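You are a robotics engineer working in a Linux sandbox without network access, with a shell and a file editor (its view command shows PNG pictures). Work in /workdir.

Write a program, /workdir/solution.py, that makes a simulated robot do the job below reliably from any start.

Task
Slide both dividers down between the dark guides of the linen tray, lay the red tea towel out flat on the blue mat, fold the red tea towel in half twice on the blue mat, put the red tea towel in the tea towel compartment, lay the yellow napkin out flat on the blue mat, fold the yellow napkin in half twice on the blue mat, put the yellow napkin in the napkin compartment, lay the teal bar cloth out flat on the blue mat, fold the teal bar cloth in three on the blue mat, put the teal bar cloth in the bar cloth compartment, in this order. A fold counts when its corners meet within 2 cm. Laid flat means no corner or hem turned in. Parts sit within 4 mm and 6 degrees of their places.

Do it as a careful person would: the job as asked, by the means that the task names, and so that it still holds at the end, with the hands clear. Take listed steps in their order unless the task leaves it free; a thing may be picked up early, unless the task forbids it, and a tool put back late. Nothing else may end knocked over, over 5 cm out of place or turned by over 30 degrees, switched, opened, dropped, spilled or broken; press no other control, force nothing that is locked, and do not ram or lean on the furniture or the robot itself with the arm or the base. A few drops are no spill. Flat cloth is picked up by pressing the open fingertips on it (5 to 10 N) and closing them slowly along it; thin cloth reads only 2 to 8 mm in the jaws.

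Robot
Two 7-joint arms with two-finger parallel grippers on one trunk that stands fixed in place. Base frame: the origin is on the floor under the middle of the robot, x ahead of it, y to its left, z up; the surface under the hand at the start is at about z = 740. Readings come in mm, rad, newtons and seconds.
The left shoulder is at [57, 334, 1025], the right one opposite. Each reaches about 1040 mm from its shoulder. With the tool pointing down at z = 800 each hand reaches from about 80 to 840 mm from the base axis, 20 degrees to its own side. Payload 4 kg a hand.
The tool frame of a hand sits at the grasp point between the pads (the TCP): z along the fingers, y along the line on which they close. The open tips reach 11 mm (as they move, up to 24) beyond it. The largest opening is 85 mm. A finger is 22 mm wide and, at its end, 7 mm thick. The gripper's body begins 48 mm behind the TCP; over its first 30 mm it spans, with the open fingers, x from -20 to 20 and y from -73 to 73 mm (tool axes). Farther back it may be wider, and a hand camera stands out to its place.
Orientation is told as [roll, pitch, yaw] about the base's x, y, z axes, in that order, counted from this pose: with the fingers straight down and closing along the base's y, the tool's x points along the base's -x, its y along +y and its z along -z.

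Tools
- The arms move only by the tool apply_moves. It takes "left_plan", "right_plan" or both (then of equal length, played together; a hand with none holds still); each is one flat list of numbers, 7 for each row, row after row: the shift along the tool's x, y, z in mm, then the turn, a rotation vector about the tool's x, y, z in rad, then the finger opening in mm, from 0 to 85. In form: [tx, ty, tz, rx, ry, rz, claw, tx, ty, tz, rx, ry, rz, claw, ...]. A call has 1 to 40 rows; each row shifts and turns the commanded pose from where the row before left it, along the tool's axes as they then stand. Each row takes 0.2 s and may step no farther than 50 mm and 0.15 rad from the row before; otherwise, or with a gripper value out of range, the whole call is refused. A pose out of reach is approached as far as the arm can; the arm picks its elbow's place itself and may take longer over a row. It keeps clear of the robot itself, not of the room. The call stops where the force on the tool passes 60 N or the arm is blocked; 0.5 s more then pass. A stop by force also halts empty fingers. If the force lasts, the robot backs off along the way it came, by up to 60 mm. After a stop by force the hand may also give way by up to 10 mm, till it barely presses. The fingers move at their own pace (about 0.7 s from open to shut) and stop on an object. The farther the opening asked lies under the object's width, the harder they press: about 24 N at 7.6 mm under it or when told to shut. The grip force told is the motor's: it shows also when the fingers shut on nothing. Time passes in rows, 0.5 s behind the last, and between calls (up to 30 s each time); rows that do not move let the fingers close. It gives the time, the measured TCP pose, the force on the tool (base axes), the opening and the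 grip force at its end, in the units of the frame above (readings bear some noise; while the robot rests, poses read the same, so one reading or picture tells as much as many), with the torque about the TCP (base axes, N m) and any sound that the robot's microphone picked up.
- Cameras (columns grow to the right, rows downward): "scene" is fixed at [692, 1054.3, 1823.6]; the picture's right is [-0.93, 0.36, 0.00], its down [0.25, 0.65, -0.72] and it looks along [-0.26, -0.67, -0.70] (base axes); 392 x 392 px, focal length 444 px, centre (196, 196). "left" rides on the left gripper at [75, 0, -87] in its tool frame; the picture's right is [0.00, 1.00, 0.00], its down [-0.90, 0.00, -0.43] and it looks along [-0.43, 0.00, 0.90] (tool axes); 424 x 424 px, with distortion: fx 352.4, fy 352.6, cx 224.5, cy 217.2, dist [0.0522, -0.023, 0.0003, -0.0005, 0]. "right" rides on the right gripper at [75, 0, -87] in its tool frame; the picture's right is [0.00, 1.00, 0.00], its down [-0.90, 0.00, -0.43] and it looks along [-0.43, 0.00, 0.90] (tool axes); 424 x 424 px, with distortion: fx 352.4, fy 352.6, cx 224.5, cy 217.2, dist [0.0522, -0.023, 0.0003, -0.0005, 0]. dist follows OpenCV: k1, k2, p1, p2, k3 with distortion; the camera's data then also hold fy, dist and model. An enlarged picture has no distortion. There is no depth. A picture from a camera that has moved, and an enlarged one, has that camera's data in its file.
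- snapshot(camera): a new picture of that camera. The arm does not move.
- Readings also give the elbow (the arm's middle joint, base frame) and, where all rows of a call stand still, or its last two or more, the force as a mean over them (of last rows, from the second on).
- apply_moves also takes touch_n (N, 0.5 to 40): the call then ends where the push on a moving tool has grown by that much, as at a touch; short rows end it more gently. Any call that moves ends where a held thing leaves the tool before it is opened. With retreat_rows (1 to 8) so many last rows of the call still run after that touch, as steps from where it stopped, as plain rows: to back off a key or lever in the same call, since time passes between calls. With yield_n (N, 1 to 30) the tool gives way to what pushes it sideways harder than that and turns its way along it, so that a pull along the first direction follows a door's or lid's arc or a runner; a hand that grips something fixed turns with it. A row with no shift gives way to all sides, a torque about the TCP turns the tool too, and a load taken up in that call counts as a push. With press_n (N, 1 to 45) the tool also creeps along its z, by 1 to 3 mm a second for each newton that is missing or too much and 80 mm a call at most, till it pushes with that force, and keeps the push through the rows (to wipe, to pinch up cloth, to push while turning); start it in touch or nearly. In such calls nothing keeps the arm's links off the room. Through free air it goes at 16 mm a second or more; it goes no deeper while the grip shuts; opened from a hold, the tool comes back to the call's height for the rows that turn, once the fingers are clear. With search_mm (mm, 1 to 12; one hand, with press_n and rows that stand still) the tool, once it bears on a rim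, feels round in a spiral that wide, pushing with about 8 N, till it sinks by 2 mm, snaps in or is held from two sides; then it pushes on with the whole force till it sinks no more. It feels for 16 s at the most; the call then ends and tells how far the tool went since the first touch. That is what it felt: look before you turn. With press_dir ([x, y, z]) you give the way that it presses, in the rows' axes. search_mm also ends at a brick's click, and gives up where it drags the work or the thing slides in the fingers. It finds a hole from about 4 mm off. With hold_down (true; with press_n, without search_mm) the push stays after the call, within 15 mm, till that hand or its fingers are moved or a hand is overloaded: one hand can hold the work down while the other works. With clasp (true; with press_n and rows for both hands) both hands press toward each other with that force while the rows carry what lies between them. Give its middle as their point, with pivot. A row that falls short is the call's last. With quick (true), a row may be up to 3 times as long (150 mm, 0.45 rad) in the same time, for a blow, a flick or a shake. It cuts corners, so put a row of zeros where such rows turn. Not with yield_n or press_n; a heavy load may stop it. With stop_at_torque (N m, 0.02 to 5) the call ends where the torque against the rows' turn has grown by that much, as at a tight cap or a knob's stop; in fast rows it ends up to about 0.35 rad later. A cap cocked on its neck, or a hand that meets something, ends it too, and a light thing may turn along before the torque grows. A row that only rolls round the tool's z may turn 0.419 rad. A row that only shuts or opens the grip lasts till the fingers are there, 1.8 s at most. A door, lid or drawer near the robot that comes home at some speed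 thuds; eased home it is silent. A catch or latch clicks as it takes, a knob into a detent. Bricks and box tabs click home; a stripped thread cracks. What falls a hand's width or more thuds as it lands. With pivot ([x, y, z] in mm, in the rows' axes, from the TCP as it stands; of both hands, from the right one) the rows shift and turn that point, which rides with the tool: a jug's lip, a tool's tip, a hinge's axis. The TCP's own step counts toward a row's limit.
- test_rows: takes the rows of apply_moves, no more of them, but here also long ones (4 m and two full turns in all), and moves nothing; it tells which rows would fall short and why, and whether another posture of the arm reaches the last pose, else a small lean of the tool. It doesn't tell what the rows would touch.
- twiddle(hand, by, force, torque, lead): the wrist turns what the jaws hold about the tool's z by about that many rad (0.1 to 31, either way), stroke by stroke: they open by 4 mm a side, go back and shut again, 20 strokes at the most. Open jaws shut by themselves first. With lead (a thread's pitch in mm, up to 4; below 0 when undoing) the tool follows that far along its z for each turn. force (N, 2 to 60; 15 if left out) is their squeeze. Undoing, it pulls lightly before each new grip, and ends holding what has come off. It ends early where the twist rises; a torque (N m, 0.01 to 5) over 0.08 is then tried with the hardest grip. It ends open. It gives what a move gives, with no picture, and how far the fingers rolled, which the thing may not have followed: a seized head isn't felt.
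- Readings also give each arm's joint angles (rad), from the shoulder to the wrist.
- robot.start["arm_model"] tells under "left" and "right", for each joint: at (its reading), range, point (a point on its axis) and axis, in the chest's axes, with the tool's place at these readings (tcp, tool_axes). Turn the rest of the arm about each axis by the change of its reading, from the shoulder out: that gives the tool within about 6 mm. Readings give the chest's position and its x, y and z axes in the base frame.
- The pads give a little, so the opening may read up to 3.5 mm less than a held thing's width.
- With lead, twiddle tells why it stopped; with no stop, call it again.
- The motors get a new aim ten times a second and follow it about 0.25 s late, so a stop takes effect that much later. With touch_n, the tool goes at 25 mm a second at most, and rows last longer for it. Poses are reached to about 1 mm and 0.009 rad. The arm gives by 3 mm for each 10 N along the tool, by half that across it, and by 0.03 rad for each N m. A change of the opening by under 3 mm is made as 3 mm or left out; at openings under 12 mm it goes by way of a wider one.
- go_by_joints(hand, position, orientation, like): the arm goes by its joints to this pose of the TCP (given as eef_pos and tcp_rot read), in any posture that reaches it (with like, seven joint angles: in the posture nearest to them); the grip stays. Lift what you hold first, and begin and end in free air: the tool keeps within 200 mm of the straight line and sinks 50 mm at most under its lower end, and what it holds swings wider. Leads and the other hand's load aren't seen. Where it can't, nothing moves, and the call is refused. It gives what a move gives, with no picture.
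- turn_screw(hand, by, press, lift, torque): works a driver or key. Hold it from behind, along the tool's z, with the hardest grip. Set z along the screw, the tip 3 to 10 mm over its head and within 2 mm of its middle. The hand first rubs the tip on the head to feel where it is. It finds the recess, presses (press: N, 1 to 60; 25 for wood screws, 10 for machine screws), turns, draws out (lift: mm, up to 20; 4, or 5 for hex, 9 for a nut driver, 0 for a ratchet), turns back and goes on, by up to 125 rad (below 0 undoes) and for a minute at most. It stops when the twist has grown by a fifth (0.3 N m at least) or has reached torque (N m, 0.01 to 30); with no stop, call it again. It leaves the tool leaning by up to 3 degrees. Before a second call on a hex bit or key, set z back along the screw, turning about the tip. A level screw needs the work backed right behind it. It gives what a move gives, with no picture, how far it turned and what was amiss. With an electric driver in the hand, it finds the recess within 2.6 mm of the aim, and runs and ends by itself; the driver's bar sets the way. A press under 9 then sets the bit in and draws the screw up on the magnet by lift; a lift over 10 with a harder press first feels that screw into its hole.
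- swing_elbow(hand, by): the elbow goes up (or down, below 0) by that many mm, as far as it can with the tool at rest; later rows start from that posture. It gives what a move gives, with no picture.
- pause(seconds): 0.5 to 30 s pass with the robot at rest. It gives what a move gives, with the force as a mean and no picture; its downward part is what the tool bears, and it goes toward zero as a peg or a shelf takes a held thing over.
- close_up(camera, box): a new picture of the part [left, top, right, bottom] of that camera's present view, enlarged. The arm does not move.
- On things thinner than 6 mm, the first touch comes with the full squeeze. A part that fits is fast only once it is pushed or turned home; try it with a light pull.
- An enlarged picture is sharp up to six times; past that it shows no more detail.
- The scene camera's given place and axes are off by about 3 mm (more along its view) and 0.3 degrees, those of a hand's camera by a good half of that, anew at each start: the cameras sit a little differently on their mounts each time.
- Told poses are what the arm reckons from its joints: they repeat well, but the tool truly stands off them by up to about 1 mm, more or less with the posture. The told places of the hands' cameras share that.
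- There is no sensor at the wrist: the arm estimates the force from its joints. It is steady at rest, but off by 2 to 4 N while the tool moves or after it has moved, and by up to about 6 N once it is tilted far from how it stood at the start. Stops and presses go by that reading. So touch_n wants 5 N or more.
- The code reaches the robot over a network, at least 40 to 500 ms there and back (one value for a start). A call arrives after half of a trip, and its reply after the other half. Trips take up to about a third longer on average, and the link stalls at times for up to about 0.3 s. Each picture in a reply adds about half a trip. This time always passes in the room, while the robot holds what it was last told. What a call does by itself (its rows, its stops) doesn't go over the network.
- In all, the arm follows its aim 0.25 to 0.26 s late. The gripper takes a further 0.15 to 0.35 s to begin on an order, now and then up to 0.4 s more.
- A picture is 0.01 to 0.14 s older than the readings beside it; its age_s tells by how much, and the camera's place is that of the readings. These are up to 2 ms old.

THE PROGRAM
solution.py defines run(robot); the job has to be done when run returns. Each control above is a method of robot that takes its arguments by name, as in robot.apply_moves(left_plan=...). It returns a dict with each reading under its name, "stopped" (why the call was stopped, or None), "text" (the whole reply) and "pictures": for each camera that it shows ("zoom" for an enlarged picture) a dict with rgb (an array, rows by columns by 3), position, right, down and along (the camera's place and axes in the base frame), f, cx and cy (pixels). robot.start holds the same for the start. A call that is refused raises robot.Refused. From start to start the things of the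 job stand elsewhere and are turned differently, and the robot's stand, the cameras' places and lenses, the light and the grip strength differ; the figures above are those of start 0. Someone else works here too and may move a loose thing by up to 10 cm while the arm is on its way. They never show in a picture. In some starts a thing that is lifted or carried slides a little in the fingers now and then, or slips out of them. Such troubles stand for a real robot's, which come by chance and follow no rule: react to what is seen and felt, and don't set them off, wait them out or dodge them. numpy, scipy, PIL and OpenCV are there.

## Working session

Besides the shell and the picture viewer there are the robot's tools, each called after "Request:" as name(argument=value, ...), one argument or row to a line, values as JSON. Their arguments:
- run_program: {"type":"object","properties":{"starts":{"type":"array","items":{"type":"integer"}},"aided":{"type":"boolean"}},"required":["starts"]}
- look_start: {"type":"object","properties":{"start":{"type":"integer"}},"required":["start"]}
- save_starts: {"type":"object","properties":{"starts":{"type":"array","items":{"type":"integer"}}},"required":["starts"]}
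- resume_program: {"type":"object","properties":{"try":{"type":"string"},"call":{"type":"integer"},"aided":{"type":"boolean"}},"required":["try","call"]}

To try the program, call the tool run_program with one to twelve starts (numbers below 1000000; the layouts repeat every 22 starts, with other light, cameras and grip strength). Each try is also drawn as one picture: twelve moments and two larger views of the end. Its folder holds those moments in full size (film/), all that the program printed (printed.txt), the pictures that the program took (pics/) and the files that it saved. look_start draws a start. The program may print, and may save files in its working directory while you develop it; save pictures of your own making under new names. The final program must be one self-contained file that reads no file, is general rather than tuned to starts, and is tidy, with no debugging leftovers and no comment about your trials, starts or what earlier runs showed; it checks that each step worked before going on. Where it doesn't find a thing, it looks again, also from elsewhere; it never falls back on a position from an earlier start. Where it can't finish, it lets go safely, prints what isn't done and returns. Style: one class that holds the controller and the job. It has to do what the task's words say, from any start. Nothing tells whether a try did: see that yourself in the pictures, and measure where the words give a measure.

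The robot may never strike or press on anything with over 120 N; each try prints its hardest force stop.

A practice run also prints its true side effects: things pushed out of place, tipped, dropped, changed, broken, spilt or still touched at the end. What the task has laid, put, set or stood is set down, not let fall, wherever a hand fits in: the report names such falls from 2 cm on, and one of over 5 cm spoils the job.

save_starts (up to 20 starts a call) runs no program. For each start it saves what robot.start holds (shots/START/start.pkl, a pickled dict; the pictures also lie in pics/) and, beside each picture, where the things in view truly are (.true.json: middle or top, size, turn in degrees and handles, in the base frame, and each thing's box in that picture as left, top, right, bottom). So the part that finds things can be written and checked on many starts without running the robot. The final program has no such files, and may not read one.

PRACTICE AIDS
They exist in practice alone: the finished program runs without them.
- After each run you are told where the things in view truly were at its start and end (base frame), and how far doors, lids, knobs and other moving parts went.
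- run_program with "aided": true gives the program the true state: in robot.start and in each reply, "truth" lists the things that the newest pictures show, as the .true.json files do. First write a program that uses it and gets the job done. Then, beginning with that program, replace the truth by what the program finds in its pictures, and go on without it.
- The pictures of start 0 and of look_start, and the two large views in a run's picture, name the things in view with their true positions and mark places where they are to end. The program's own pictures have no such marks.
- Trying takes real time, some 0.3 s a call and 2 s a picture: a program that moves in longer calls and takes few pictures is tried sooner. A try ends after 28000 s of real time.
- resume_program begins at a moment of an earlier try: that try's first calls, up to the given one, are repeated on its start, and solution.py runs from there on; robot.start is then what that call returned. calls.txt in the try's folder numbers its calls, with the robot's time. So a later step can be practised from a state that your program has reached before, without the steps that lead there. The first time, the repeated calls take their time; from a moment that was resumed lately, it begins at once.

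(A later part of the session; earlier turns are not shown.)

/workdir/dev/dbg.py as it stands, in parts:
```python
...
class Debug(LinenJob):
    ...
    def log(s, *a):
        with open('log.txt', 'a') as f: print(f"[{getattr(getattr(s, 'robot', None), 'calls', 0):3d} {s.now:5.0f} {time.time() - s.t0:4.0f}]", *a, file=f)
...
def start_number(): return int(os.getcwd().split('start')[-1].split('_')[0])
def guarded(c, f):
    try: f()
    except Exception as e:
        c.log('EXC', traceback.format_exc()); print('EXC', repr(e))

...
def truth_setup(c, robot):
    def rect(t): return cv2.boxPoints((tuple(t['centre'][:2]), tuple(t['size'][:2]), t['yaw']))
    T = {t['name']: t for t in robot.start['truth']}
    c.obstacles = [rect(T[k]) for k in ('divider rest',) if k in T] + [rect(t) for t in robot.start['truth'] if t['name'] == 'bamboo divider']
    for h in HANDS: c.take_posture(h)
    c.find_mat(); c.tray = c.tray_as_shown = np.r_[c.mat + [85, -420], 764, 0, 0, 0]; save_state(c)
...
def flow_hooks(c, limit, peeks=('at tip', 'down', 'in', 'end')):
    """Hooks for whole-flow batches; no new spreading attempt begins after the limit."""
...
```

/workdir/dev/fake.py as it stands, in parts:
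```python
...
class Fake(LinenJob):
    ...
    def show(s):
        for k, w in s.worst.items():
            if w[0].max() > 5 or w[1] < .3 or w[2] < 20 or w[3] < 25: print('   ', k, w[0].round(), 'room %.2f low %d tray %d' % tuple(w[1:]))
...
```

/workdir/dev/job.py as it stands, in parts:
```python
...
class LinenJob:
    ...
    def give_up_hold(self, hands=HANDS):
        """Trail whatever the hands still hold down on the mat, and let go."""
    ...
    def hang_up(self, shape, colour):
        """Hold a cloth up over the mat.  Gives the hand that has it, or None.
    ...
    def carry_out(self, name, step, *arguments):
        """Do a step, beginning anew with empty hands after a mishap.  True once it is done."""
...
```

```bash
cd /workdir; cat > solution.py <<'E'
import sys; sys.path.insert(0, '/workdir/dev')
from dbg import *
def run(robot):
    n = start_number(); c = Debug(robot); flow_hooks(c, 2900, peeks=('down', 'end'))
    rng = np.random.default_rng(n)
    V = [(30, 6), (36, 6), (24, 6), (30, 10), (42, 5)]
    c.bites = lambda th: [dict(opening=V[k][0], force=V[k][1], most=1.35 * th) for k in rng.permutation(5)[:4]]
    inner = c.pinch
    def pinch(poses, *a, **k):
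        if c.stack[-1:] == ['hang_up']: c.log('RES bite', k.get('opening'), k.get('force', 10), k.get('most'))
        return inner(poses, *a, **k)
    c.pinch = pinch
    def go():
        truth_setup(c, robot)
        try:
            for colour in (('yellow', 'red') if n % 6 == 0 else ('red', 'yellow')):
                c.log('RES done', colour, c.carry_out(colour, c.do_cloth, colour))
        except TimeUp: c.log('RES time up'); c.stack = []; c.give_up_hold()
    guarded(c, go)
E
cat dev/fake.py | head -40; cat > /tmp/t9.py <<'E'
import sys; sys.path.insert(0, '/workdir/dev')
from fake import *
c = Fake([440, 10]); c.width = lambda h: max(c.grip[h], 5.5)
q = c.mat + np.array([[-1, -1], [1, -1], [1, 1], [-1, 1]]) * [68, 103]
shape = dict(middle=q.mean(0), area=28000, outline=np.vstack([np.linspace(q[k], q[(k + 1) % 4], 100) for k in range(4)]))
print(c.hang_up(shape, 'red')); c.show()
c.width = lambda h: max(c.grip[h], 2.)
print(c.hang_up(shape, 'red')); c.show()
E
python3 /tmp/t9.py
```

```text
"""A kinematic stand-in for the robot, to catch plain errors and refused rows before a try."""
import sys, pickle; sys.path.insert(0, '/workdir/dev')
from dbg import *
import glob
class Fake(LinenJob):
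    def __init__(s, mat, pics=None):
        class R: start = {}
        super().__init__(R()); s.mat = np.array(mat, float); s.tray = np.r_[s.mat + [85, -420], 764, 0, 0, 0]
        s.P = {h: s.rest_pose(h) for h in HANDS}; s.reading = dict(stopped=None, text=''); s.pics = pics; s.worst = {}
    def log(s, *a): print(*a)
    def pose(s, h): return s.P[h].copy()
    def width(s, h): return max(s.grip[h], 1.5)
    def force(s, h): return np.zeros(3)
    def picture(s, cam): return s.pics.pop(0)
    def play(s, path, grips=None, **o):
        import inspect
        who = [f.function for f in inspect.stack() if f.function not in ('play', 'move', 'nudge', 'set_fingers', '<module>')][0]
        for k, poses in enumerate(path):
            for h, p in poses.items():
                a, b = axes_of(s.P[h]), axes_of(p); ang = Rotation.from_matrix(a.T @ b).magnitude(); d = np.linalg.norm(p[:3] - TIP * b[:, 2] - s.P[h][:3] + TIP * a[:, 2])
                if ang > .15 or d > 50: print('REFUSED', who, ang, d)
                s.P[h] = p
                if grips is not None: s.grip[h] = np.broadcast_to(grips, len(path))[k]
            low = min((arm_of(h, p)[0][4:13, 2] - ARM_RADII[4:13]).min() for h, p in s.P.items()) - s.level
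            w = s.worst.setdefault(who, [np.zeros(7), 9, 999, 999]); w[3] = min(w[3], (np.linalg.norm(np.maximum(np.abs(arm_of('right', s.P['right'])[0] - s.tray[:3]) - TRAY / 2, 0), axis=1) - ARM_RADII).min()); w[0] = np.maximum(w[0], faults(s.P, 0)); w[1] = min(w[1], *[wrist_room(h, p) for h, p in s.P.items()]); w[2] = min(w[2], low)
        return True
    def show(s):
        for k, w in s.worst.items():
            if w[0].max() > 5 or w[1] < .3 or w[2] < 20 or w[3] < 25: print('   ', k, w[0].round(), 'room %.2f low %d tray %d' % tuple(w[1:]))
if __name__ == '__main__':
    from show import load
    for mat in ([440, 10], [440, -90], [440, 210], [490, -140], [390, 10]):
        for colour in ('red', 'teal'):
            c = Fake(mat); print(mat, colour); c.width = lambda h: max(c.grip[h], 1.5)
            def tips_from(hand, colour, az):
                axis = c.work_place()
                out = heading(az); pose = pose_at(axis, c.level + 75, az + SIDE[hand] * np.pi, 0.77 * out)
                c.move(eased({hand: shifted(pose, np.r_[265 * out, 118] - axes_of(pose) @ CAMERA)})[0], grip=85)
                p = c.pose(hand); eye = p[:3] + axes_of(p) @ CAMERA; H = c.pose(OTHER[hand])
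                pts = H[:3] + spun(np.array([[30, 20, 0.], [48, 20, 18], [12, 20, 18]]) - [0, 0, 370 if colour == 'red' else 250], H[3])
left
left
```

Request:
run_program(
  starts=[191,192,193,194,195,196,197,198,199,200,201,202],
  aided=true,
)

```text
start 191: the program ran to its end; ended at 772 s after 430 calls; force stops 0; side effects: none; picture: runs/079_start191/film.png
truly, at the start (base frame, mm): bamboo divider middle [698.0, -191.0, 766.0], turned -88.0 degrees; bamboo divider middle [747.0, -189.0, 766.0], turned -88.0 degrees; red tea towel middle [637.0, 341.0, 761.0], its own corners [[712.0, 396.0, 741.0], [750.0, 344.0, 747.0], [682.0, 291.0, 741.0], [546.0, 403.0, 741.0]], 23% lying open; blue mat top [440.0, -90.0, 742.0], turned -90.0 degrees; tea towel compartment top [676.0, -510.0, 748.0], turned -90.0 degrees; yellow napkin middle [354.0, 324.0, 756.0], its own corners [[332.0, 409.0, 741.0], [308.0, 276.0, 742.0], [391.0, 210.0, 754.0], [386.0, 435.0, 741.0]], 33% lying open; napkin compartment top [495.0, -510.0, 748.0], turned -90.0 degrees; teal bar cloth middle [756.0, 67.0, 762.0], its own corners [[819.0, 45.0, 750.0], [727.0, -13.0, 744.0], [799.0, 44.0, 774.0], [734.0, 185.0, 743.0]], 25% lying open; bar cloth compartment top [344.0, -510.0, 748.0], turned -90.0 degrees; divider rest middle [722.0, -190.0, 750.0], turned -88.0 degrees; bamboo linen tray middle [525.0, -510.0, 764.0], turned -90.0 degrees
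truly, at the end (base frame, mm): bamboo divider middle [698.0, -191.0, 766.0], turned -88.0 degrees; bamboo divider middle [747.0, -189.0, 766.0], turned -88.0 degrees; red tea towel middle [637.0, 341.0, 761.0], its own corners [[712.0, 396.0, 741.0], [750.0, 344.0, 747.0], [682.0, 291.0, 741.0], [546.0, 403.0, 741.0]], 23% lying open; blue mat top [440.0, -90.0, 742.0], turned -90.0 degrees; tea towel compartment top [676.0, -510.0, 748.0], turned -90.0 degrees; yellow napkin middle [441.0, -134.0, 758.0], its own corners [[413.0, -85.0, 756.0], [438.0, -132.0, 742.0], [410.0, -67.0, 743.0], [385.0, -89.0, 743.0]], 20% lying open; napkin compartment top [495.0, -510.0, 748.0], turned -90.0 degrees; teal bar cloth middle [756.0, 67.0, 762.0], its own corners [[819.0, 45.0, 750.0], [727.0, -13.0, 744.0], [799.0, 44.0, 774.0], [734.0, 185.0, 743.0]], 25% lying open; bar cloth compartment top [344.0, -510.0, 748.0], turned -90.0 degrees; bamboo linen tray middle [525.0, -510.0, 764.0], turned -90.0 degrees
Trouble in red: can't multiply sequence by non-int of type 'numpy.bool'.
Trouble in red: can't multiply sequence by non-int of type 'numpy.bool'.
Trouble in red: can't multiply sequence by non-int of type 'numpy.bool'.
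Trouble in red: can't multiply sequence by non-int of type 'numpy.bool'.
Trouble in red: can't multiply sequence by non-int of type 'numpy.bool'.

start 192: the program ran to its end; ended at 562 s after 270 calls; force stops 0; side effects: none; picture: runs/079_start192/film.png
truly, at the start (base frame, mm): bamboo divider middle [720.0, -79.0, 766.0], turned -80.0 degrees; bamboo divider middle [769.0, -70.0, 766.0], turned -80.0 degrees; red tea towel middle [630.0, 439.0, 759.0], its own corners [[723.0, 472.0, 741.0], [761.0, 417.0, 748.0], [679.0, 350.0, 741.0], [535.0, 507.0, 741.0]], 24% lying open; blue mat top [440.0, 10.0, 742.0], turned -90.0 degrees; tea towel compartment top [676.0, -410.0, 748.0], turned -90.0 degrees; yellow napkin middle [354.0, 381.0, 757.0], its own corners [[361.0, 461.0, 741.0], [305.0, 335.0, 741.0], [363.0, 280.0, 774.0], [408.0, 455.0, 741.0]], 27% lying open; napkin compartment top [495.0, -410.0, 748.0], turned -90.0 degrees; teal bar cloth middle [737.0, 158.0, 763.0], its own corners [[810.0, 166.0, 743.0], [731.0, 94.0, 745.0], [802.0, 139.0, 779.0], [681.0, 274.0, 743.0]], 27% lying open; bar cloth compartment top [344.0, -410.0, 748.0], turned -90.0 degrees; bamboo linen tray middle [525.0, -410.0, 764.0], turned -90.0 degrees
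truly, at the end (base frame, mm): bamboo divider middle [720.0, -79.0, 766.0], turned -80.0 degrees; bamboo divider middle [769.0, -70.0, 766.0], turned -80.0 degrees; red tea towel middle [630.0, 439.0, 759.0], its own corners [[723.0, 472.0, 741.0], [761.0, 417.0, 748.0], [679.0, 350.0, 741.0], [535.0, 507.0, 741.0]], 24% lying open; blue mat top [440.0, 10.0, 742.0], turned -90.0 degrees; tea towel compartment top [676.0, -410.0, 748.0], turned -90.0 degrees; yellow napkin middle [496.0, -360.0, 752.0], its own corners [[423.0, -423.0, 749.0], [424.0, -414.0, 749.0], [435.0, -419.0, 751.0], [422.0, -417.0, 750.0]], 27% lying open; napkin compartment top [495.0, -410.0, 748.0], turned -90.0 degrees; teal bar cloth middle [737.0, 158.0, 763.0], its own corners [[810.0, 166.0, 743.0], [731.0, 94.0, 745.0], [802.0, 139.0, 779.0], [681.0, 274.0, 743.0]], 27% lying open; bar cloth compartment top [344.0, -410.0, 748.0], turned -90.0 degrees; bamboo linen tray middle [525.0, -410.0, 764.0], turned -90.0 degrees
Trouble in red: can't multiply sequence by non-int of type 'numpy.bool'.
Trouble in red: can't multiply sequence by non-int of type 'numpy.bool'.
Trouble in red: can't multiply sequence by non-int of type 'numpy.bool'.
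Trouble in red: can't multiply sequence by non-int of type 'numpy.bool'.
Trouble in red: can't multiply sequence by non-int of type 'numpy.bool'.

start 193: the program ran to its end; ended at 692 s after 340 calls; force stops 0; side effects: none; picture: runs/079_start193/film.png
truly, at the start (base frame, mm): bamboo divider middle [712.0, -191.0, 766.0], turned -100.0 degrees; bamboo divider middle [762.0, -200.0, 766.0], turned -100.0 degrees; red tea towel middle [695.0, 307.0, 759.0], its own corners [[778.0, 350.0, 741.0], [807.0, 301.0, 741.0], [755.0, 240.0, 741.0], [577.0, 350.0, 741.0]], 22% lying open; blue mat top [440.0, -90.0, 742.0], turned -90.0 degrees; tea towel compartment top [676.0, -510.0, 748.0], turned -90.0 degrees; yellow napkin middle [428.0, 329.0, 755.0], its own corners [[378.0, 406.0, 741.0], [394.0, 280.0, 742.0], [505.0, 212.0, 742.0], [450.0, 450.0, 742.0]], 37% lying open; napkin compartment top [495.0, -510.0, 748.0], turned -90.0 degrees; teal bar cloth middle [732.0, 77.0, 763.0], its own corners [[790.0, 98.0, 743.0], [723.0, 20.0, 743.0], [797.0, 73.0, 754.0], [692.0, 189.0, 746.0]], 26% lying open; bar cloth compartment top [344.0, -510.0, 748.0], turned -90.0 degrees; bamboo linen tray middle [525.0, -510.0, 764.0], turned -90.0 degrees; divider rest middle [737.0, -196.0, 750.0], turned -100.0 degrees
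truly, at the end (base frame, mm): bamboo divider middle [712.0, -191.0, 766.0], turned -100.0 degrees; bamboo divider middle [762.0, -200.0, 766.0], turned -100.0 degrees; red tea towel middle [695.0, 307.0, 759.0], its own corners [[778.0, 350.0, 741.0], [807.0, 301.0, 741.0], [755.0, 240.0, 741.0], [577.0, 350.0, 741.0]], 22% lying open; blue mat top [440.0, -90.0, 742.0], turned -90.0 degrees; tea towel compartment top [676.0, -510.0, 748.0], turned -90.0 degrees; yellow napkin middle [501.0, -455.0, 755.0], its own corners [[431.0, -523.0, 757.0], [439.0, -511.0, 758.0], [440.0, -518.0, 749.0], [434.0, -518.0, 751.0]], 25% lying open; napkin compartment top [495.0, -510.0, 748.0], turned -90.0 degrees; teal bar cloth middle [732.0, 77.0, 763.0], its own corners [[790.0, 98.0, 743.0], [723.0, 20.0, 743.0], [797.0, 73.0, 754.0], [693.0, 189.0, 745.0]], 26% lying open; bar cloth compartment top [344.0, -510.0, 748.0], turned -90.0 degrees; bamboo linen tray middle [525.0, -510.0, 764.0], turned -90.0 degrees
Trouble in red: can't multiply sequence by non-int of type 'numpy.bool'.
Trouble in red: can't multiply sequence by non-int of type 'numpy.bool'.
Trouble in red: can't multiply sequence by non-int of type 'numpy.bool'.
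Trouble in red: can't multiply sequence by non-int of type 'numpy.bool'.
Trouble in red: can't multiply sequence by non-int of type 'numpy.bool'.

start 194: the program ran to its end; ended at 868 s after 445 calls; force stops 0; side effects: none; picture: runs/079_start194/film.png
truly, at the start (base frame, mm): bamboo divider middle [705.0, -185.0, 766.0], turned -90.0 degrees; bamboo divider middle [755.0, -185.0, 766.0], turned -90.0 degrees; red tea towel middle [630.0, 338.0, 757.0], its own corners [[714.0, 386.0, 741.0], [754.0, 340.0, 743.0], [683.0, 256.0, 741.0], [502.0, 357.0, 741.0]], 24% lying open; blue mat top [440.0, -90.0, 742.0], turned -90.0 degrees; tea towel compartment top [676.0, -510.0, 748.0], turned -90.0 degrees; yellow napkin middle [364.0, 275.0, 755.0], its own corners [[353.0, 360.0, 741.0], [323.0, 238.0, 741.0], [379.0, 218.0, 765.0], [417.0, 378.0, 741.0]], 29% lying open; napkin compartment top [495.0, -510.0, 748.0], turned -90.0 degrees; teal bar cloth middle [752.0, 65.0, 763.0], its own corners [[815.0, 58.0, 744.0], [722.0, 11.0, 745.0], [813.0, 47.0, 749.0], [723.0, 176.0, 745.0]], 27% lying open; bar cloth compartment top [344.0, -510.0, 748.0], turned -90.0 degrees; divider rest middle [730.0, -185.0, 750.0], turned -90.0 degrees; bamboo linen tray middle [525.0, -510.0, 764.0], turned -90.0 degrees
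truly, at the end (base frame, mm): bamboo divider middle [705.0, -185.0, 766.0], turned -90.0 degrees; bamboo divider middle [755.0, -185.0, 766.0], turned -90.0 degrees; red tea towel middle [630.0, 338.0, 757.0], its own corners [[714.0, 386.0, 741.0], [754.0, 340.0, 743.0], [683.0, 256.0, 741.0], [502.0, 357.0, 741.0]], 24% lying open; blue mat top [440.0, -90.0, 742.0], turned -90.0 degrees; tea towel compartment top [676.0, -510.0, 748.0], turned -90.0 degrees; yellow napkin middle [451.0, -98.0, 746.0], its own corners [[385.0, -161.0, 743.0], [399.0, -170.0, 743.0], [398.0, -177.0, 743.0], [385.0, -150.0, 745.0]], 27% lying open; napkin compartment top [495.0, -510.0, 748.0], turned -90.0 degrees; teal bar cloth middle [752.0, 65.0, 763.0], its own corners [[815.0, 58.0, 744.0], [722.0, 11.0, 745.0], [813.0, 47.0, 749.0], [723.0, 176.0, 745.0]], 27% lying open; bar cloth compartment top [344.0, -510.0, 748.0], turned -90.0 degrees; bamboo linen tray middle [525.0, -510.0, 764.0], turned -90.0 degrees
Trouble in red: can't multiply sequence by non-int of type 'numpy.bool'.
Trouble in red: can't multiply sequence by non-int of type 'numpy.bool'.
Trouble in red: can't multiply sequence by non-int of type 'numpy.bool'.
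Trouble in red: can't multiply sequence by non-int of type 'numpy.bool'.
Trouble in red: can't multiply sequence by non-int of type 'numpy.bool'.

start 195: the program ran to its end; ended at 675 s after 364 calls; force stops 0; side effects: none; picture: runs/079_start195/film.png
truly, at the start (base frame, mm): bamboo divider middle [652.0, -52.0, 766.0], turned -97.0 degrees; bamboo divider middle [701.0, -58.0, 766.0], turned -97.0 degrees; red tea towel middle [604.0, 455.0, 758.0], its own corners [[697.0, 488.0, 741.0], [721.0, 436.0, 744.0], [644.0, 396.0, 748.0], [477.0, 509.0, 741.0]], 23% lying open; tea towel compartment top [626.0, -410.0, 748.0], turned -90.0 degrees; yellow napkin middle [326.0, 436.0, 758.0], its own corners [[317.0, 515.0, 741.0], [278.0, 405.0, 742.0], [304.0, 337.0, 742.0], [399.0, 526.0, 742.0]], 30% lying open; napkin compartment top [445.0, -410.0, 748.0], turned -90.0 degrees; teal bar cloth middle [719.0, 178.0, 763.0], its own corners [[791.0, 170.0, 744.0], [694.0, 101.0, 745.0], [762.0, 143.0, 773.0], [674.0, 292.0, 743.0]], 30% lying open; bar cloth compartment top [294.0, -410.0, 748.0], turned -90.0 degrees; divider rest middle [677.0, -55.0, 750.0], turned -97.0 degrees; bamboo linen tray middle [475.0, -410.0, 764.0], turned -90.0 degrees
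truly, at the end (base frame, mm): bamboo divider middle [652.0, -52.0, 766.0], turned -97.0 degrees; bamboo divider middle [701.0, -58.0, 766.0], turned -97.0 degrees; red tea towel middle [604.0, 455.0, 758.0], its own corners [[697.0, 488.0, 741.0], [721.0, 436.0, 744.0], [644.0, 396.0, 748.0], [477.0, 509.0, 741.0]], 23% lying open; blue mat top [390.0, 10.0, 742.0], turned -90.0 degrees; tea towel compartment top [626.0, -410.0, 748.0], turned -90.0 degrees; yellow napkin middle [444.0, -360.0, 751.0], its own corners [[384.0, -420.0, 752.0], [374.0, -422.0, 751.0], [373.0, -424.0, 750.0], [374.0, -417.0, 749.0]], 26% lying open; napkin compartment top [445.0, -410.0, 748.0], turned -90.0 degrees; teal bar cloth middle [719.0, 178.0, 763.0], its own corners [[791.0, 170.0, 744.0], [694.0, 101.0, 745.0], [762.0, 143.0, 773.0], [674.0, 292.0, 743.0]], 30% lying open; bar cloth compartment top [294.0, -410.0, 748.0], turned -90.0 degrees; bamboo linen tray middle [475.0, -410.0, 764.0], turned -90.0 degrees
Trouble in red: can't multiply sequence by non-int of type 'numpy.bool'.
Trouble in red: can't multiply sequence by non-int of type 'numpy.bool'.
Trouble in red: can't multiply sequence by non-int of type 'numpy.bool'.
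Trouble in red: can't multiply sequence by non-int of type 'numpy.bool'.
Trouble in red: can't multiply sequence by non-int of type 'numpy.bool'.

start 196: the program ran to its end; ended at 592 s after 311 calls; force stops 1, the hardest at 60 N; side effects: none; picture: runs/079_start196/film.png
truly, at the start (base frame, mm): bamboo divider middle [722.0, -53.0, 766.0], turned -66.0 degrees; bamboo divider middle [768.0, -33.0, 766.0], turned -66.0 degrees; red tea towel middle [632.0, 439.0, 759.0], its own corners [[719.0, 462.0, 741.0], [743.0, 404.0, 741.0], [679.0, 342.0, 741.0], [538.0, 476.0, 763.0]], 23% lying open; blue mat top [440.0, 10.0, 742.0], turned -90.0 degrees; tea towel compartment top [676.0, -410.0, 748.0], turned -90.0 degrees; yellow napkin middle [354.0, 432.0, 756.0], its own corners [[344.0, 520.0, 741.0], [296.0, 396.0, 742.0], [372.0, 316.0, 759.0], [412.0, 474.0, 741.0]], 33% lying open; napkin compartment top [495.0, -410.0, 748.0], turned -90.0 degrees; teal bar cloth middle [711.0, 174.0, 763.0], its own corners [[775.0, 189.0, 743.0], [706.0, 115.0, 743.0], [775.0, 168.0, 782.0], [655.0, 276.0, 743.0]], 26% lying open; bar cloth compartment top [344.0, -410.0, 748.0], turned -90.0 degrees; divider rest middle [745.0, -43.0, 750.0], turned -66.0 degrees; bamboo linen tray middle [525.0, -410.0, 764.0], turned -90.0 degrees
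truly, at the end (base frame, mm): bamboo divider middle [722.0, -53.0, 766.0], turned -66.0 degrees; bamboo divider middle [768.0, -33.0, 766.0], turned -66.0 degrees; red tea towel middle [632.0, 439.0, 759.0], its own corners [[719.0, 462.0, 741.0], [743.0, 404.0, 741.0], [679.0, 342.0, 741.0], [538.0, 476.0, 763.0]], 23% lying open; blue mat top [440.0, 10.0, 742.0], turned -90.0 degrees; tea towel compartment top [676.0, -410.0, 748.0], turned -90.0 degrees; yellow napkin middle [493.0, -365.0, 754.0], its own corners [[433.0, -427.0, 749.0], [432.0, -432.0, 749.0], [429.0, -435.0, 751.0], [430.0, -419.0, 753.0]], 24% lying open; napkin compartment top [495.0, -410.0, 748.0], turned -90.0 degrees; teal bar cloth middle [711.0, 174.0, 763.0], its own corners [[775.0, 189.0, 743.0], [706.0, 115.0, 743.0], [775.0, 168.0, 782.0], [655.0, 276.0, 743.0]], 26% lying open; bar cloth compartment top [344.0, -410.0, 748.0], turned -90.0 degrees; bamboo linen tray middle [525.0, -410.0, 764.0], turned -90.0 degrees
Trouble in red: can't multiply sequence by non-int of type 'numpy.bool'.
Trouble in red: can't multiply sequence by non-int of type 'numpy.bool'.
Trouble in red: can't multiply sequence by non-int of type 'numpy.bool'.
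Trouble in red: can't multiply sequence by non-int of type 'numpy.bool'.
Trouble in red: can't multiply sequence by non-int of type 'numpy.bool'.

start 197: the program ran to its end; ended at 555 s after 279 calls; force stops 0; side effects: none; picture: runs/079_start197/film.png
truly, at the start (base frame, mm): bamboo divider middle [725.0, -66.0, 766.0], turned -110.0 degrees; bamboo divider middle [772.0, -83.0, 766.0], turned -110.0 degrees; red tea towel middle [671.0, 401.0, 759.0], its own corners [[761.0, 451.0, 741.0], [792.0, 397.0, 741.0], [717.0, 306.0, 763.0], [531.0, 425.0, 741.0]], 26% lying open; blue mat top [440.0, 10.0, 742.0], turned -90.0 degrees; tea towel compartment top [676.0, -410.0, 748.0], turned -90.0 degrees; yellow napkin middle [389.0, 371.0, 756.0], its own corners [[362.0, 441.0, 741.0], [320.0, 310.0, 748.0], [397.0, 317.0, 771.0], [429.0, 441.0, 742.0]], 29% lying open; napkin compartment top [495.0, -410.0, 748.0], turned -90.0 degrees; teal bar cloth middle [732.0, 177.0, 763.0], its own corners [[790.0, 198.0, 743.0], [723.0, 120.0, 743.0], [797.0, 173.0, 754.0], [692.0, 289.0, 746.0]], 26% lying open; bar cloth compartment top [344.0, -410.0, 748.0], turned -90.0 degrees; bamboo linen tray middle [525.0, -410.0, 764.0], turned -90.0 degrees; divider rest middle [748.0, -74.0, 750.0], turned -110.0 degrees
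truly, at the end (base frame, mm): bamboo divider middle [725.0, -66.0, 766.0], turned -110.0 degrees; bamboo divider middle [772.0, -83.0, 766.0], turned -110.0 degrees; red tea towel middle [671.0, 401.0, 759.0], its own corners [[761.0, 451.0, 741.0], [792.0, 397.0, 741.0], [717.0, 306.0, 763.0], [531.0, 425.0, 741.0]], 26% lying open; blue mat top [440.0, 10.0, 742.0], turned -90.0 degrees; tea towel compartment top [676.0, -410.0, 748.0], turned -90.0 degrees; yellow napkin middle [495.0, -366.0, 752.0], its own corners [[440.0, -428.0, 753.0], [427.0, -430.0, 751.0], [428.0, -434.0, 751.0], [428.0, -427.0, 749.0]], 25% lying open; napkin compartment top [495.0, -410.0, 748.0], turned -90.0 degrees; teal bar cloth middle [732.0, 177.0, 763.0], its own corners [[790.0, 198.0, 743.0], [723.0, 120.0, 743.0], [797.0, 173.0, 754.0], [692.0, 289.0, 746.0]], 26% lying open; bar cloth compartment top [344.0, -410.0, 748.0], turned -90.0 degrees; bamboo linen tray middle [525.0, -410.0, 764.0], turned -90.0 degrees
Trouble in red: can't multiply sequence by non-int of type 'numpy.bool'.
Trouble in red: can't multiply sequence by non-int of type 'numpy.bool'.
Trouble in red: can't multiply sequence by non-int of type 'numpy.bool'.
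Trouble in red: can't multiply sequence by non-int of type 'numpy.bool'.
Trouble in red: can't multiply sequence by non-int of type 'numpy.bool'.

start 198: the program ran to its end; ended at 761 s after 324 calls; force stops 0; side effects: none; picture: runs/079_start198/film.png
truly, at the start (base frame, mm): bamboo divider middle [712.0, -68.0, 766.0], turned -89.0 degrees; bamboo divider middle [762.0, -67.0, 766.0], turned -89.0 degrees; red tea towel middle [656.0, 425.0, 757.0], its own corners [[727.0, 494.0, 741.0], [773.0, 451.0, 748.0], [735.0, 358.0, 741.0], [573.0, 442.0, 745.0]], 23% lying open; blue mat top [440.0, 10.0, 742.0], turned -90.0 degrees; tea towel compartment top [676.0, -410.0, 748.0], turned -90.0 degrees; yellow napkin middle [392.0, 437.0, 756.0], its own corners [[359.0, 529.0, 741.0], [352.0, 403.0, 742.0], [441.0, 320.0, 741.0], [436.0, 550.0, 741.0]], 37% lying open; napkin compartment top [495.0, -410.0, 748.0], turned -90.0 degrees; teal bar cloth middle [699.0, 153.0, 764.0], its own corners [[766.0, 145.0, 744.0], [678.0, 99.0, 745.0], [760.0, 136.0, 763.0], [671.0, 265.0, 743.0]], 26% lying open; bar cloth compartment top [344.0, -410.0, 748.0], turned -90.0 degrees; divider rest middle [737.0, -68.0, 750.0], turned -89.0 degrees; bamboo linen tray middle [525.0, -410.0, 764.0], turned -90.0 degrees
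truly, at the end (base frame, mm): bamboo divider middle [712.0, -68.0, 766.0], turned -89.0 degrees; bamboo divider middle [762.0, -67.0, 766.0], turned -89.0 degrees; red tea towel middle [656.0, 425.0, 757.0], its own corners [[727.0, 494.0, 741.0], [773.0, 451.0, 748.0], [735.0, 358.0, 741.0], [573.0, 442.0, 745.0]], 23% lying open; blue mat top [440.0, 10.0, 742.0], turned -90.0 degrees; tea towel compartment top [676.0, -410.0, 748.0], turned -90.0 degrees; yellow napkin middle [496.0, -358.0, 754.0], its own corners [[447.0, -432.0, 749.0], [452.0, -438.0, 749.0], [451.0, -440.0, 750.0], [443.0, -427.0, 752.0]], 24% lying open; napkin compartment top [495.0, -410.0, 748.0], turned -90.0 degrees; teal bar cloth middle [699.0, 153.0, 764.0], its own corners [[766.0, 145.0, 744.0], [678.0, 99.0, 745.0], [760.0, 135.0, 762.0], [670.0, 265.0, 743.0]], 26% lying open; bar cloth compartment top [344.0, -410.0, 748.0], turned -90.0 degrees; bamboo linen tray middle [525.0, -410.0, 764.0], turned -90.0 degrees
Trouble in red: can't multiply sequence by non-int of type 'numpy.bool'.
Trouble in red: can't multiply sequence by non-int of type 'numpy.bool'.
Trouble in red: can't multiply sequence by non-int of type 'numpy.bool'.

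start 199: the program ran to its end; ended at 389 s after 206 calls; force stops 0; side effects: none; picture: runs/079_start199/film.png
truly, at the start (base frame, mm): bamboo divider middle [743.0, -115.0, 766.0], turned -101.0 degrees; bamboo divider middle [792.0, -124.0, 766.0], turned -101.0 degrees; red tea towel middle [656.0, 362.0, 758.0], its own corners [[733.0, 419.0, 741.0], [763.0, 350.0, 741.0], [724.0, 280.0, 741.0], [620.0, 453.0, 742.0]], 23% lying open; blue mat top [490.0, -40.0, 742.0], turned -90.0 degrees; tea towel compartment top [726.0, -460.0, 748.0], turned -90.0 degrees; yellow napkin middle [430.0, 330.0, 755.0], its own corners [[402.0, 426.0, 741.0], [385.0, 291.0, 743.0], [434.0, 267.0, 758.0], [477.0, 432.0, 741.0]], 33% lying open; napkin compartment top [545.0, -460.0, 748.0], turned -90.0 degrees; teal bar cloth middle [764.0, 106.0, 762.0], its own corners [[835.0, 109.0, 744.0], [753.0, 18.0, 746.0], [820.0, 66.0, 760.0], [694.0, 223.0, 746.0]], 27% lying open; bar cloth compartment top [394.0, -460.0, 748.0], turned -90.0 degrees; bamboo linen tray middle [575.0, -460.0, 764.0], turned -90.0 degrees; divider rest middle [768.0, -119.0, 750.0], turned -101.0 degrees
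truly, at the end (base frame, mm): bamboo divider middle [743.0, -115.0, 766.0], turned -101.0 degrees; bamboo divider middle [792.0, -124.0, 766.0], turned -101.0 degrees; red tea towel middle [656.0, 362.0, 758.0], its own corners [[733.0, 419.0, 741.0], [763.0, 350.0, 741.0], [724.0, 280.0, 741.0], [620.0, 453.0, 742.0]], 23% lying open; blue mat top [490.0, -40.0, 742.0], turned -90.0 degrees; tea towel compartment top [726.0, -460.0, 748.0], turned -90.0 degrees; yellow napkin middle [544.0, -408.0, 751.0], its own corners [[474.0, -460.0, 751.0], [473.0, -468.0, 749.0], [472.0, -472.0, 750.0], [475.0, -466.0, 751.0]], 26% lying open; napkin compartment top [545.0, -460.0, 748.0], turned -90.0 degrees; teal bar cloth middle [764.0, 106.0, 762.0], its own corners [[835.0, 109.0, 744.0], [753.0, 18.0, 746.0], [820.0, 66.0, 760.0], [694.0, 223.0, 746.0]], 27% lying open; bar cloth compartment top [394.0, -460.0, 748.0], turned -90.0 degrees; bamboo linen tray middle [575.0, -460.0, 764.0], turned -90.0 degrees
Trouble in red: can't multiply sequence by non-int of type 'numpy.bool'.
Trouble in red: can't multiply sequence by non-int of type 'numpy.bool'.
Trouble in red: can't multiply sequence by non-int of type 'numpy.bool'.
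Trouble in red: can't multiply sequence by non-int of type 'numpy.bool'.
Trouble in red: can't multiply sequence by non-int of type 'numpy.bool'.

start 200: the program ran to its end; ended at 520 s after 271 calls; force stops 0; side effects: none; picture: runs/079_start200/film.png
truly, at the start (base frame, mm): bamboo divider middle [711.0, -56.0, 766.0], turned -65.0 degrees; bamboo divider middle [757.0, -35.0, 766.0], turned -65.0 degrees; red tea towel middle [654.0, 419.0, 755.0], its own corners [[726.0, 487.0, 741.0], [770.0, 435.0, 741.0], [735.0, 330.0, 741.0], [550.0, 465.0, 743.0]], 25% lying open; blue mat top [440.0, 10.0, 742.0], turned -90.0 degrees; tea towel compartment top [676.0, -410.0, 748.0], turned -90.0 degrees; yellow napkin middle [379.0, 402.0, 758.0], its own corners [[377.0, 485.0, 741.0], [338.0, 364.0, 742.0], [397.0, 299.0, 754.0], [420.0, 491.0, 741.0]], 28% lying open; napkin compartment top [495.0, -410.0, 748.0], turned -90.0 degrees; teal bar cloth middle [728.0, 152.0, 765.0], its own corners [[793.0, 160.0, 744.0], [719.0, 98.0, 745.0], [790.0, 156.0, 766.0], [673.0, 251.0, 743.0]], 24% lying open; bar cloth compartment top [344.0, -410.0, 748.0], turned -90.0 degrees; bamboo linen tray middle [525.0, -410.0, 764.0], turned -90.0 degrees
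truly, at the end (base frame, mm): bamboo divider middle [711.0, -56.0, 766.0], turned -65.0 degrees; bamboo divider middle [757.0, -35.0, 766.0], turned -65.0 degrees; red tea towel middle [654.0, 419.0, 755.0], its own corners [[726.0, 487.0, 741.0], [770.0, 435.0, 741.0], [735.0, 330.0, 741.0], [550.0, 465.0, 743.0]], 25% lying open; blue mat top [440.0, 10.0, 742.0], turned -90.0 degrees; tea towel compartment top [676.0, -410.0, 748.0], turned -90.0 degrees; yellow napkin middle [495.0, -358.0, 752.0], its own corners [[437.0, -418.0, 754.0], [426.0, -418.0, 749.0], [430.0, -425.0, 750.0], [424.0, -414.0, 749.0]], 25% lying open; napkin compartment top [495.0, -410.0, 748.0], turned -90.0 degrees; bar cloth compartment top [344.0, -410.0, 748.0], turned -90.0 degrees; bamboo linen tray middle [525.0, -410.0, 764.0], turned -90.0 degrees
Trouble in red: can't multiply sequence by non-int of type 'numpy.bool'.
Trouble in red: can't multiply sequence by non-int of type 'numpy.bool'.
Trouble in red: can't multiply sequence by non-int of type 'numpy.bool'.
Trouble in red: can't multiply sequence by non-int of type 'numpy.bool'.
Trouble in red: can't multiply sequence by non-int of type 'numpy.bool'.

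start 201: the program ran to its end; ended at 1005 s after 502 calls; force stops 0; side effects: none; picture: runs/079_start201/film.png
truly, at the start (base frame, mm): bamboo divider middle [692.0, -176.0, 766.0], turned -81.0 degrees; bamboo divider middle [742.0, -168.0, 766.0], turned -81.0 degrees; red tea towel middle [682.0, 337.0, 759.0], its own corners [[765.0, 388.0, 741.0], [808.0, 345.0, 741.0], [750.0, 287.0, 741.0], [547.0, 354.0, 741.0]], 26% lying open; blue mat top [440.0, -90.0, 742.0], turned -90.0 degrees; tea towel compartment top [676.0, -510.0, 748.0], turned -90.0 degrees; yellow napkin middle [405.0, 322.0, 756.0], its own corners [[330.0, 390.0, 741.0], [383.0, 275.0, 743.0], [509.0, 236.0, 741.0], [401.0, 430.0, 742.0]], 36% lying open; napkin compartment top [495.0, -510.0, 748.0], turned -90.0 degrees; teal bar cloth middle [761.0, 68.0, 761.0], its own corners [[820.0, 80.0, 750.0], [759.0, -16.0, 745.0], [827.0, 65.0, 754.0], [681.0, 166.0, 743.0]], 25% lying open; bar cloth compartment top [344.0, -510.0, 748.0], turned -90.0 degrees; bamboo linen tray middle [525.0, -510.0, 764.0], turned -90.0 degrees; divider rest middle [717.0, -172.0, 750.0], turned -81.0 degrees
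truly, at the end (base frame, mm): bamboo divider middle [692.0, -176.0, 766.0], turned -81.0 degrees; bamboo divider middle [742.0, -168.0, 766.0], turned -81.0 degrees; red tea towel middle [682.0, 337.0, 759.0], its own corners [[765.0, 388.0, 741.0], [808.0, 345.0, 741.0], [750.0, 287.0, 741.0], [547.0, 354.0, 741.0]], 26% lying open; blue mat top [440.0, -90.0, 742.0], turned -90.0 degrees; tea towel compartment top [676.0, -510.0, 748.0], turned -90.0 degrees; yellow napkin middle [496.0, -449.0, 756.0], its own corners [[430.0, -517.0, 749.0], [429.0, -500.0, 751.0], [428.0, -498.0, 749.0], [430.0, -511.0, 749.0]], 24% lying open; napkin compartment top [495.0, -510.0, 748.0], turned -90.0 degrees; teal bar cloth middle [761.0, 68.0, 761.0], its own corners [[820.0, 80.0, 750.0], [759.0, -16.0, 745.0], [827.0, 65.0, 754.0], [681.0, 166.0, 743.0]], 25% lying open; bar cloth compartment top [344.0, -510.0, 748.0], turned -90.0 degrees; bamboo linen tray middle [525.0, -510.0, 764.0], turned -90.0 degrees
Trouble in red: can't multiply sequence by non-int of type 'numpy.bool'.
Trouble in red: can't multiply sequence by non-int of type 'numpy.bool'.
Trouble in red: can't multiply sequence by non-int of type 'numpy.bool'.
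Trouble in red: can't multiply sequence by non-int of type 'numpy.bool'.
Trouble in red: can't multiply sequence by non-int of type 'numpy.bool'.

start 202: the program ran to its end; ended at 785 s after 410 calls; force stops 0; side effects: none; picture: runs/079_start202/film.png
truly, at the start (base frame, mm): bamboo divider middle [699.0, -155.0, 766.0], turned -109.0 degrees; bamboo divider middle [747.0, -171.0, 766.0], turned -109.0 degrees; red tea towel middle [635.0, 327.0, 758.0], its own corners [[724.0, 353.0, 741.0], [736.0, 281.0, 741.0], [690.0, 245.0, 743.0], [520.0, 372.0, 741.0]], 23% lying open; blue mat top [440.0, -90.0, 742.0], turned -90.0 degrees; tea towel compartment top [676.0, -510.0, 748.0], turned -90.0 degrees; yellow napkin middle [360.0, 354.0, 754.0], its own corners [[302.0, 429.0, 741.0], [333.0, 314.0, 742.0], [389.0, 319.0, 777.0], [365.0, 485.0, 741.0]], 38% lying open; napkin compartment top [495.0, -510.0, 748.0], turned -90.0 degrees; teal bar cloth middle [730.0, 55.0, 764.0], its own corners [[795.0, 49.0, 744.0], [712.0, 0.0, 745.0], [790.0, 42.0, 764.0], [703.0, 166.0, 744.0]], 25% lying open; bar cloth compartment top [344.0, -510.0, 748.0], turned -90.0 degrees
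truly, at the end (base frame, mm): bamboo divider middle [699.0, -155.0, 766.0], turned -109.0 degrees; bamboo divider middle [747.0, -171.0, 766.0], turned -109.0 degrees; red tea towel middle [635.0, 327.0, 758.0], its own corners [[724.0, 353.0, 741.0], [736.0, 281.0, 741.0], [690.0, 245.0, 743.0], [520.0, 372.0, 741.0]], 23% lying open; blue mat top [440.0, -90.0, 742.0], turned -90.0 degrees; tea towel compartment top [676.0, -510.0, 748.0], turned -90.0 degrees; yellow napkin middle [497.0, -454.0, 755.0], its own corners [[433.0, -523.0, 757.0], [436.0, -503.0, 764.0], [447.0, -524.0, 749.0], [436.0, -524.0, 755.0]], 25% lying open; napkin compartment top [495.0, -510.0, 748.0], turned -90.0 degrees; teal bar cloth middle [730.0, 55.0, 764.0], its own corners [[795.0, 49.0, 744.0], [712.0, 0.0, 745.0], [790.0, 42.0, 764.0], [703.0, 166.0, 744.0]], 25% lying open; bar cloth compartment top [344.0, -510.0, 748.0], turned -90.0 degrees; bamboo linen tray middle [525.0, -510.0, 764.0], turned -90.0 degrees
Trouble in red: can't multiply sequence by non-int of type 'numpy.bool'.
Trouble in red: can't multiply sequence by non-int of type 'numpy.bool'.
Trouble in red: can't multiply sequence by non-int of type 'numpy.bool'.
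Trouble in red: can't multiply sequence by non-int of type 'numpy.bool'.
Trouble in red: can't multiply sequence by non-int of type 'numpy.bool'.
```

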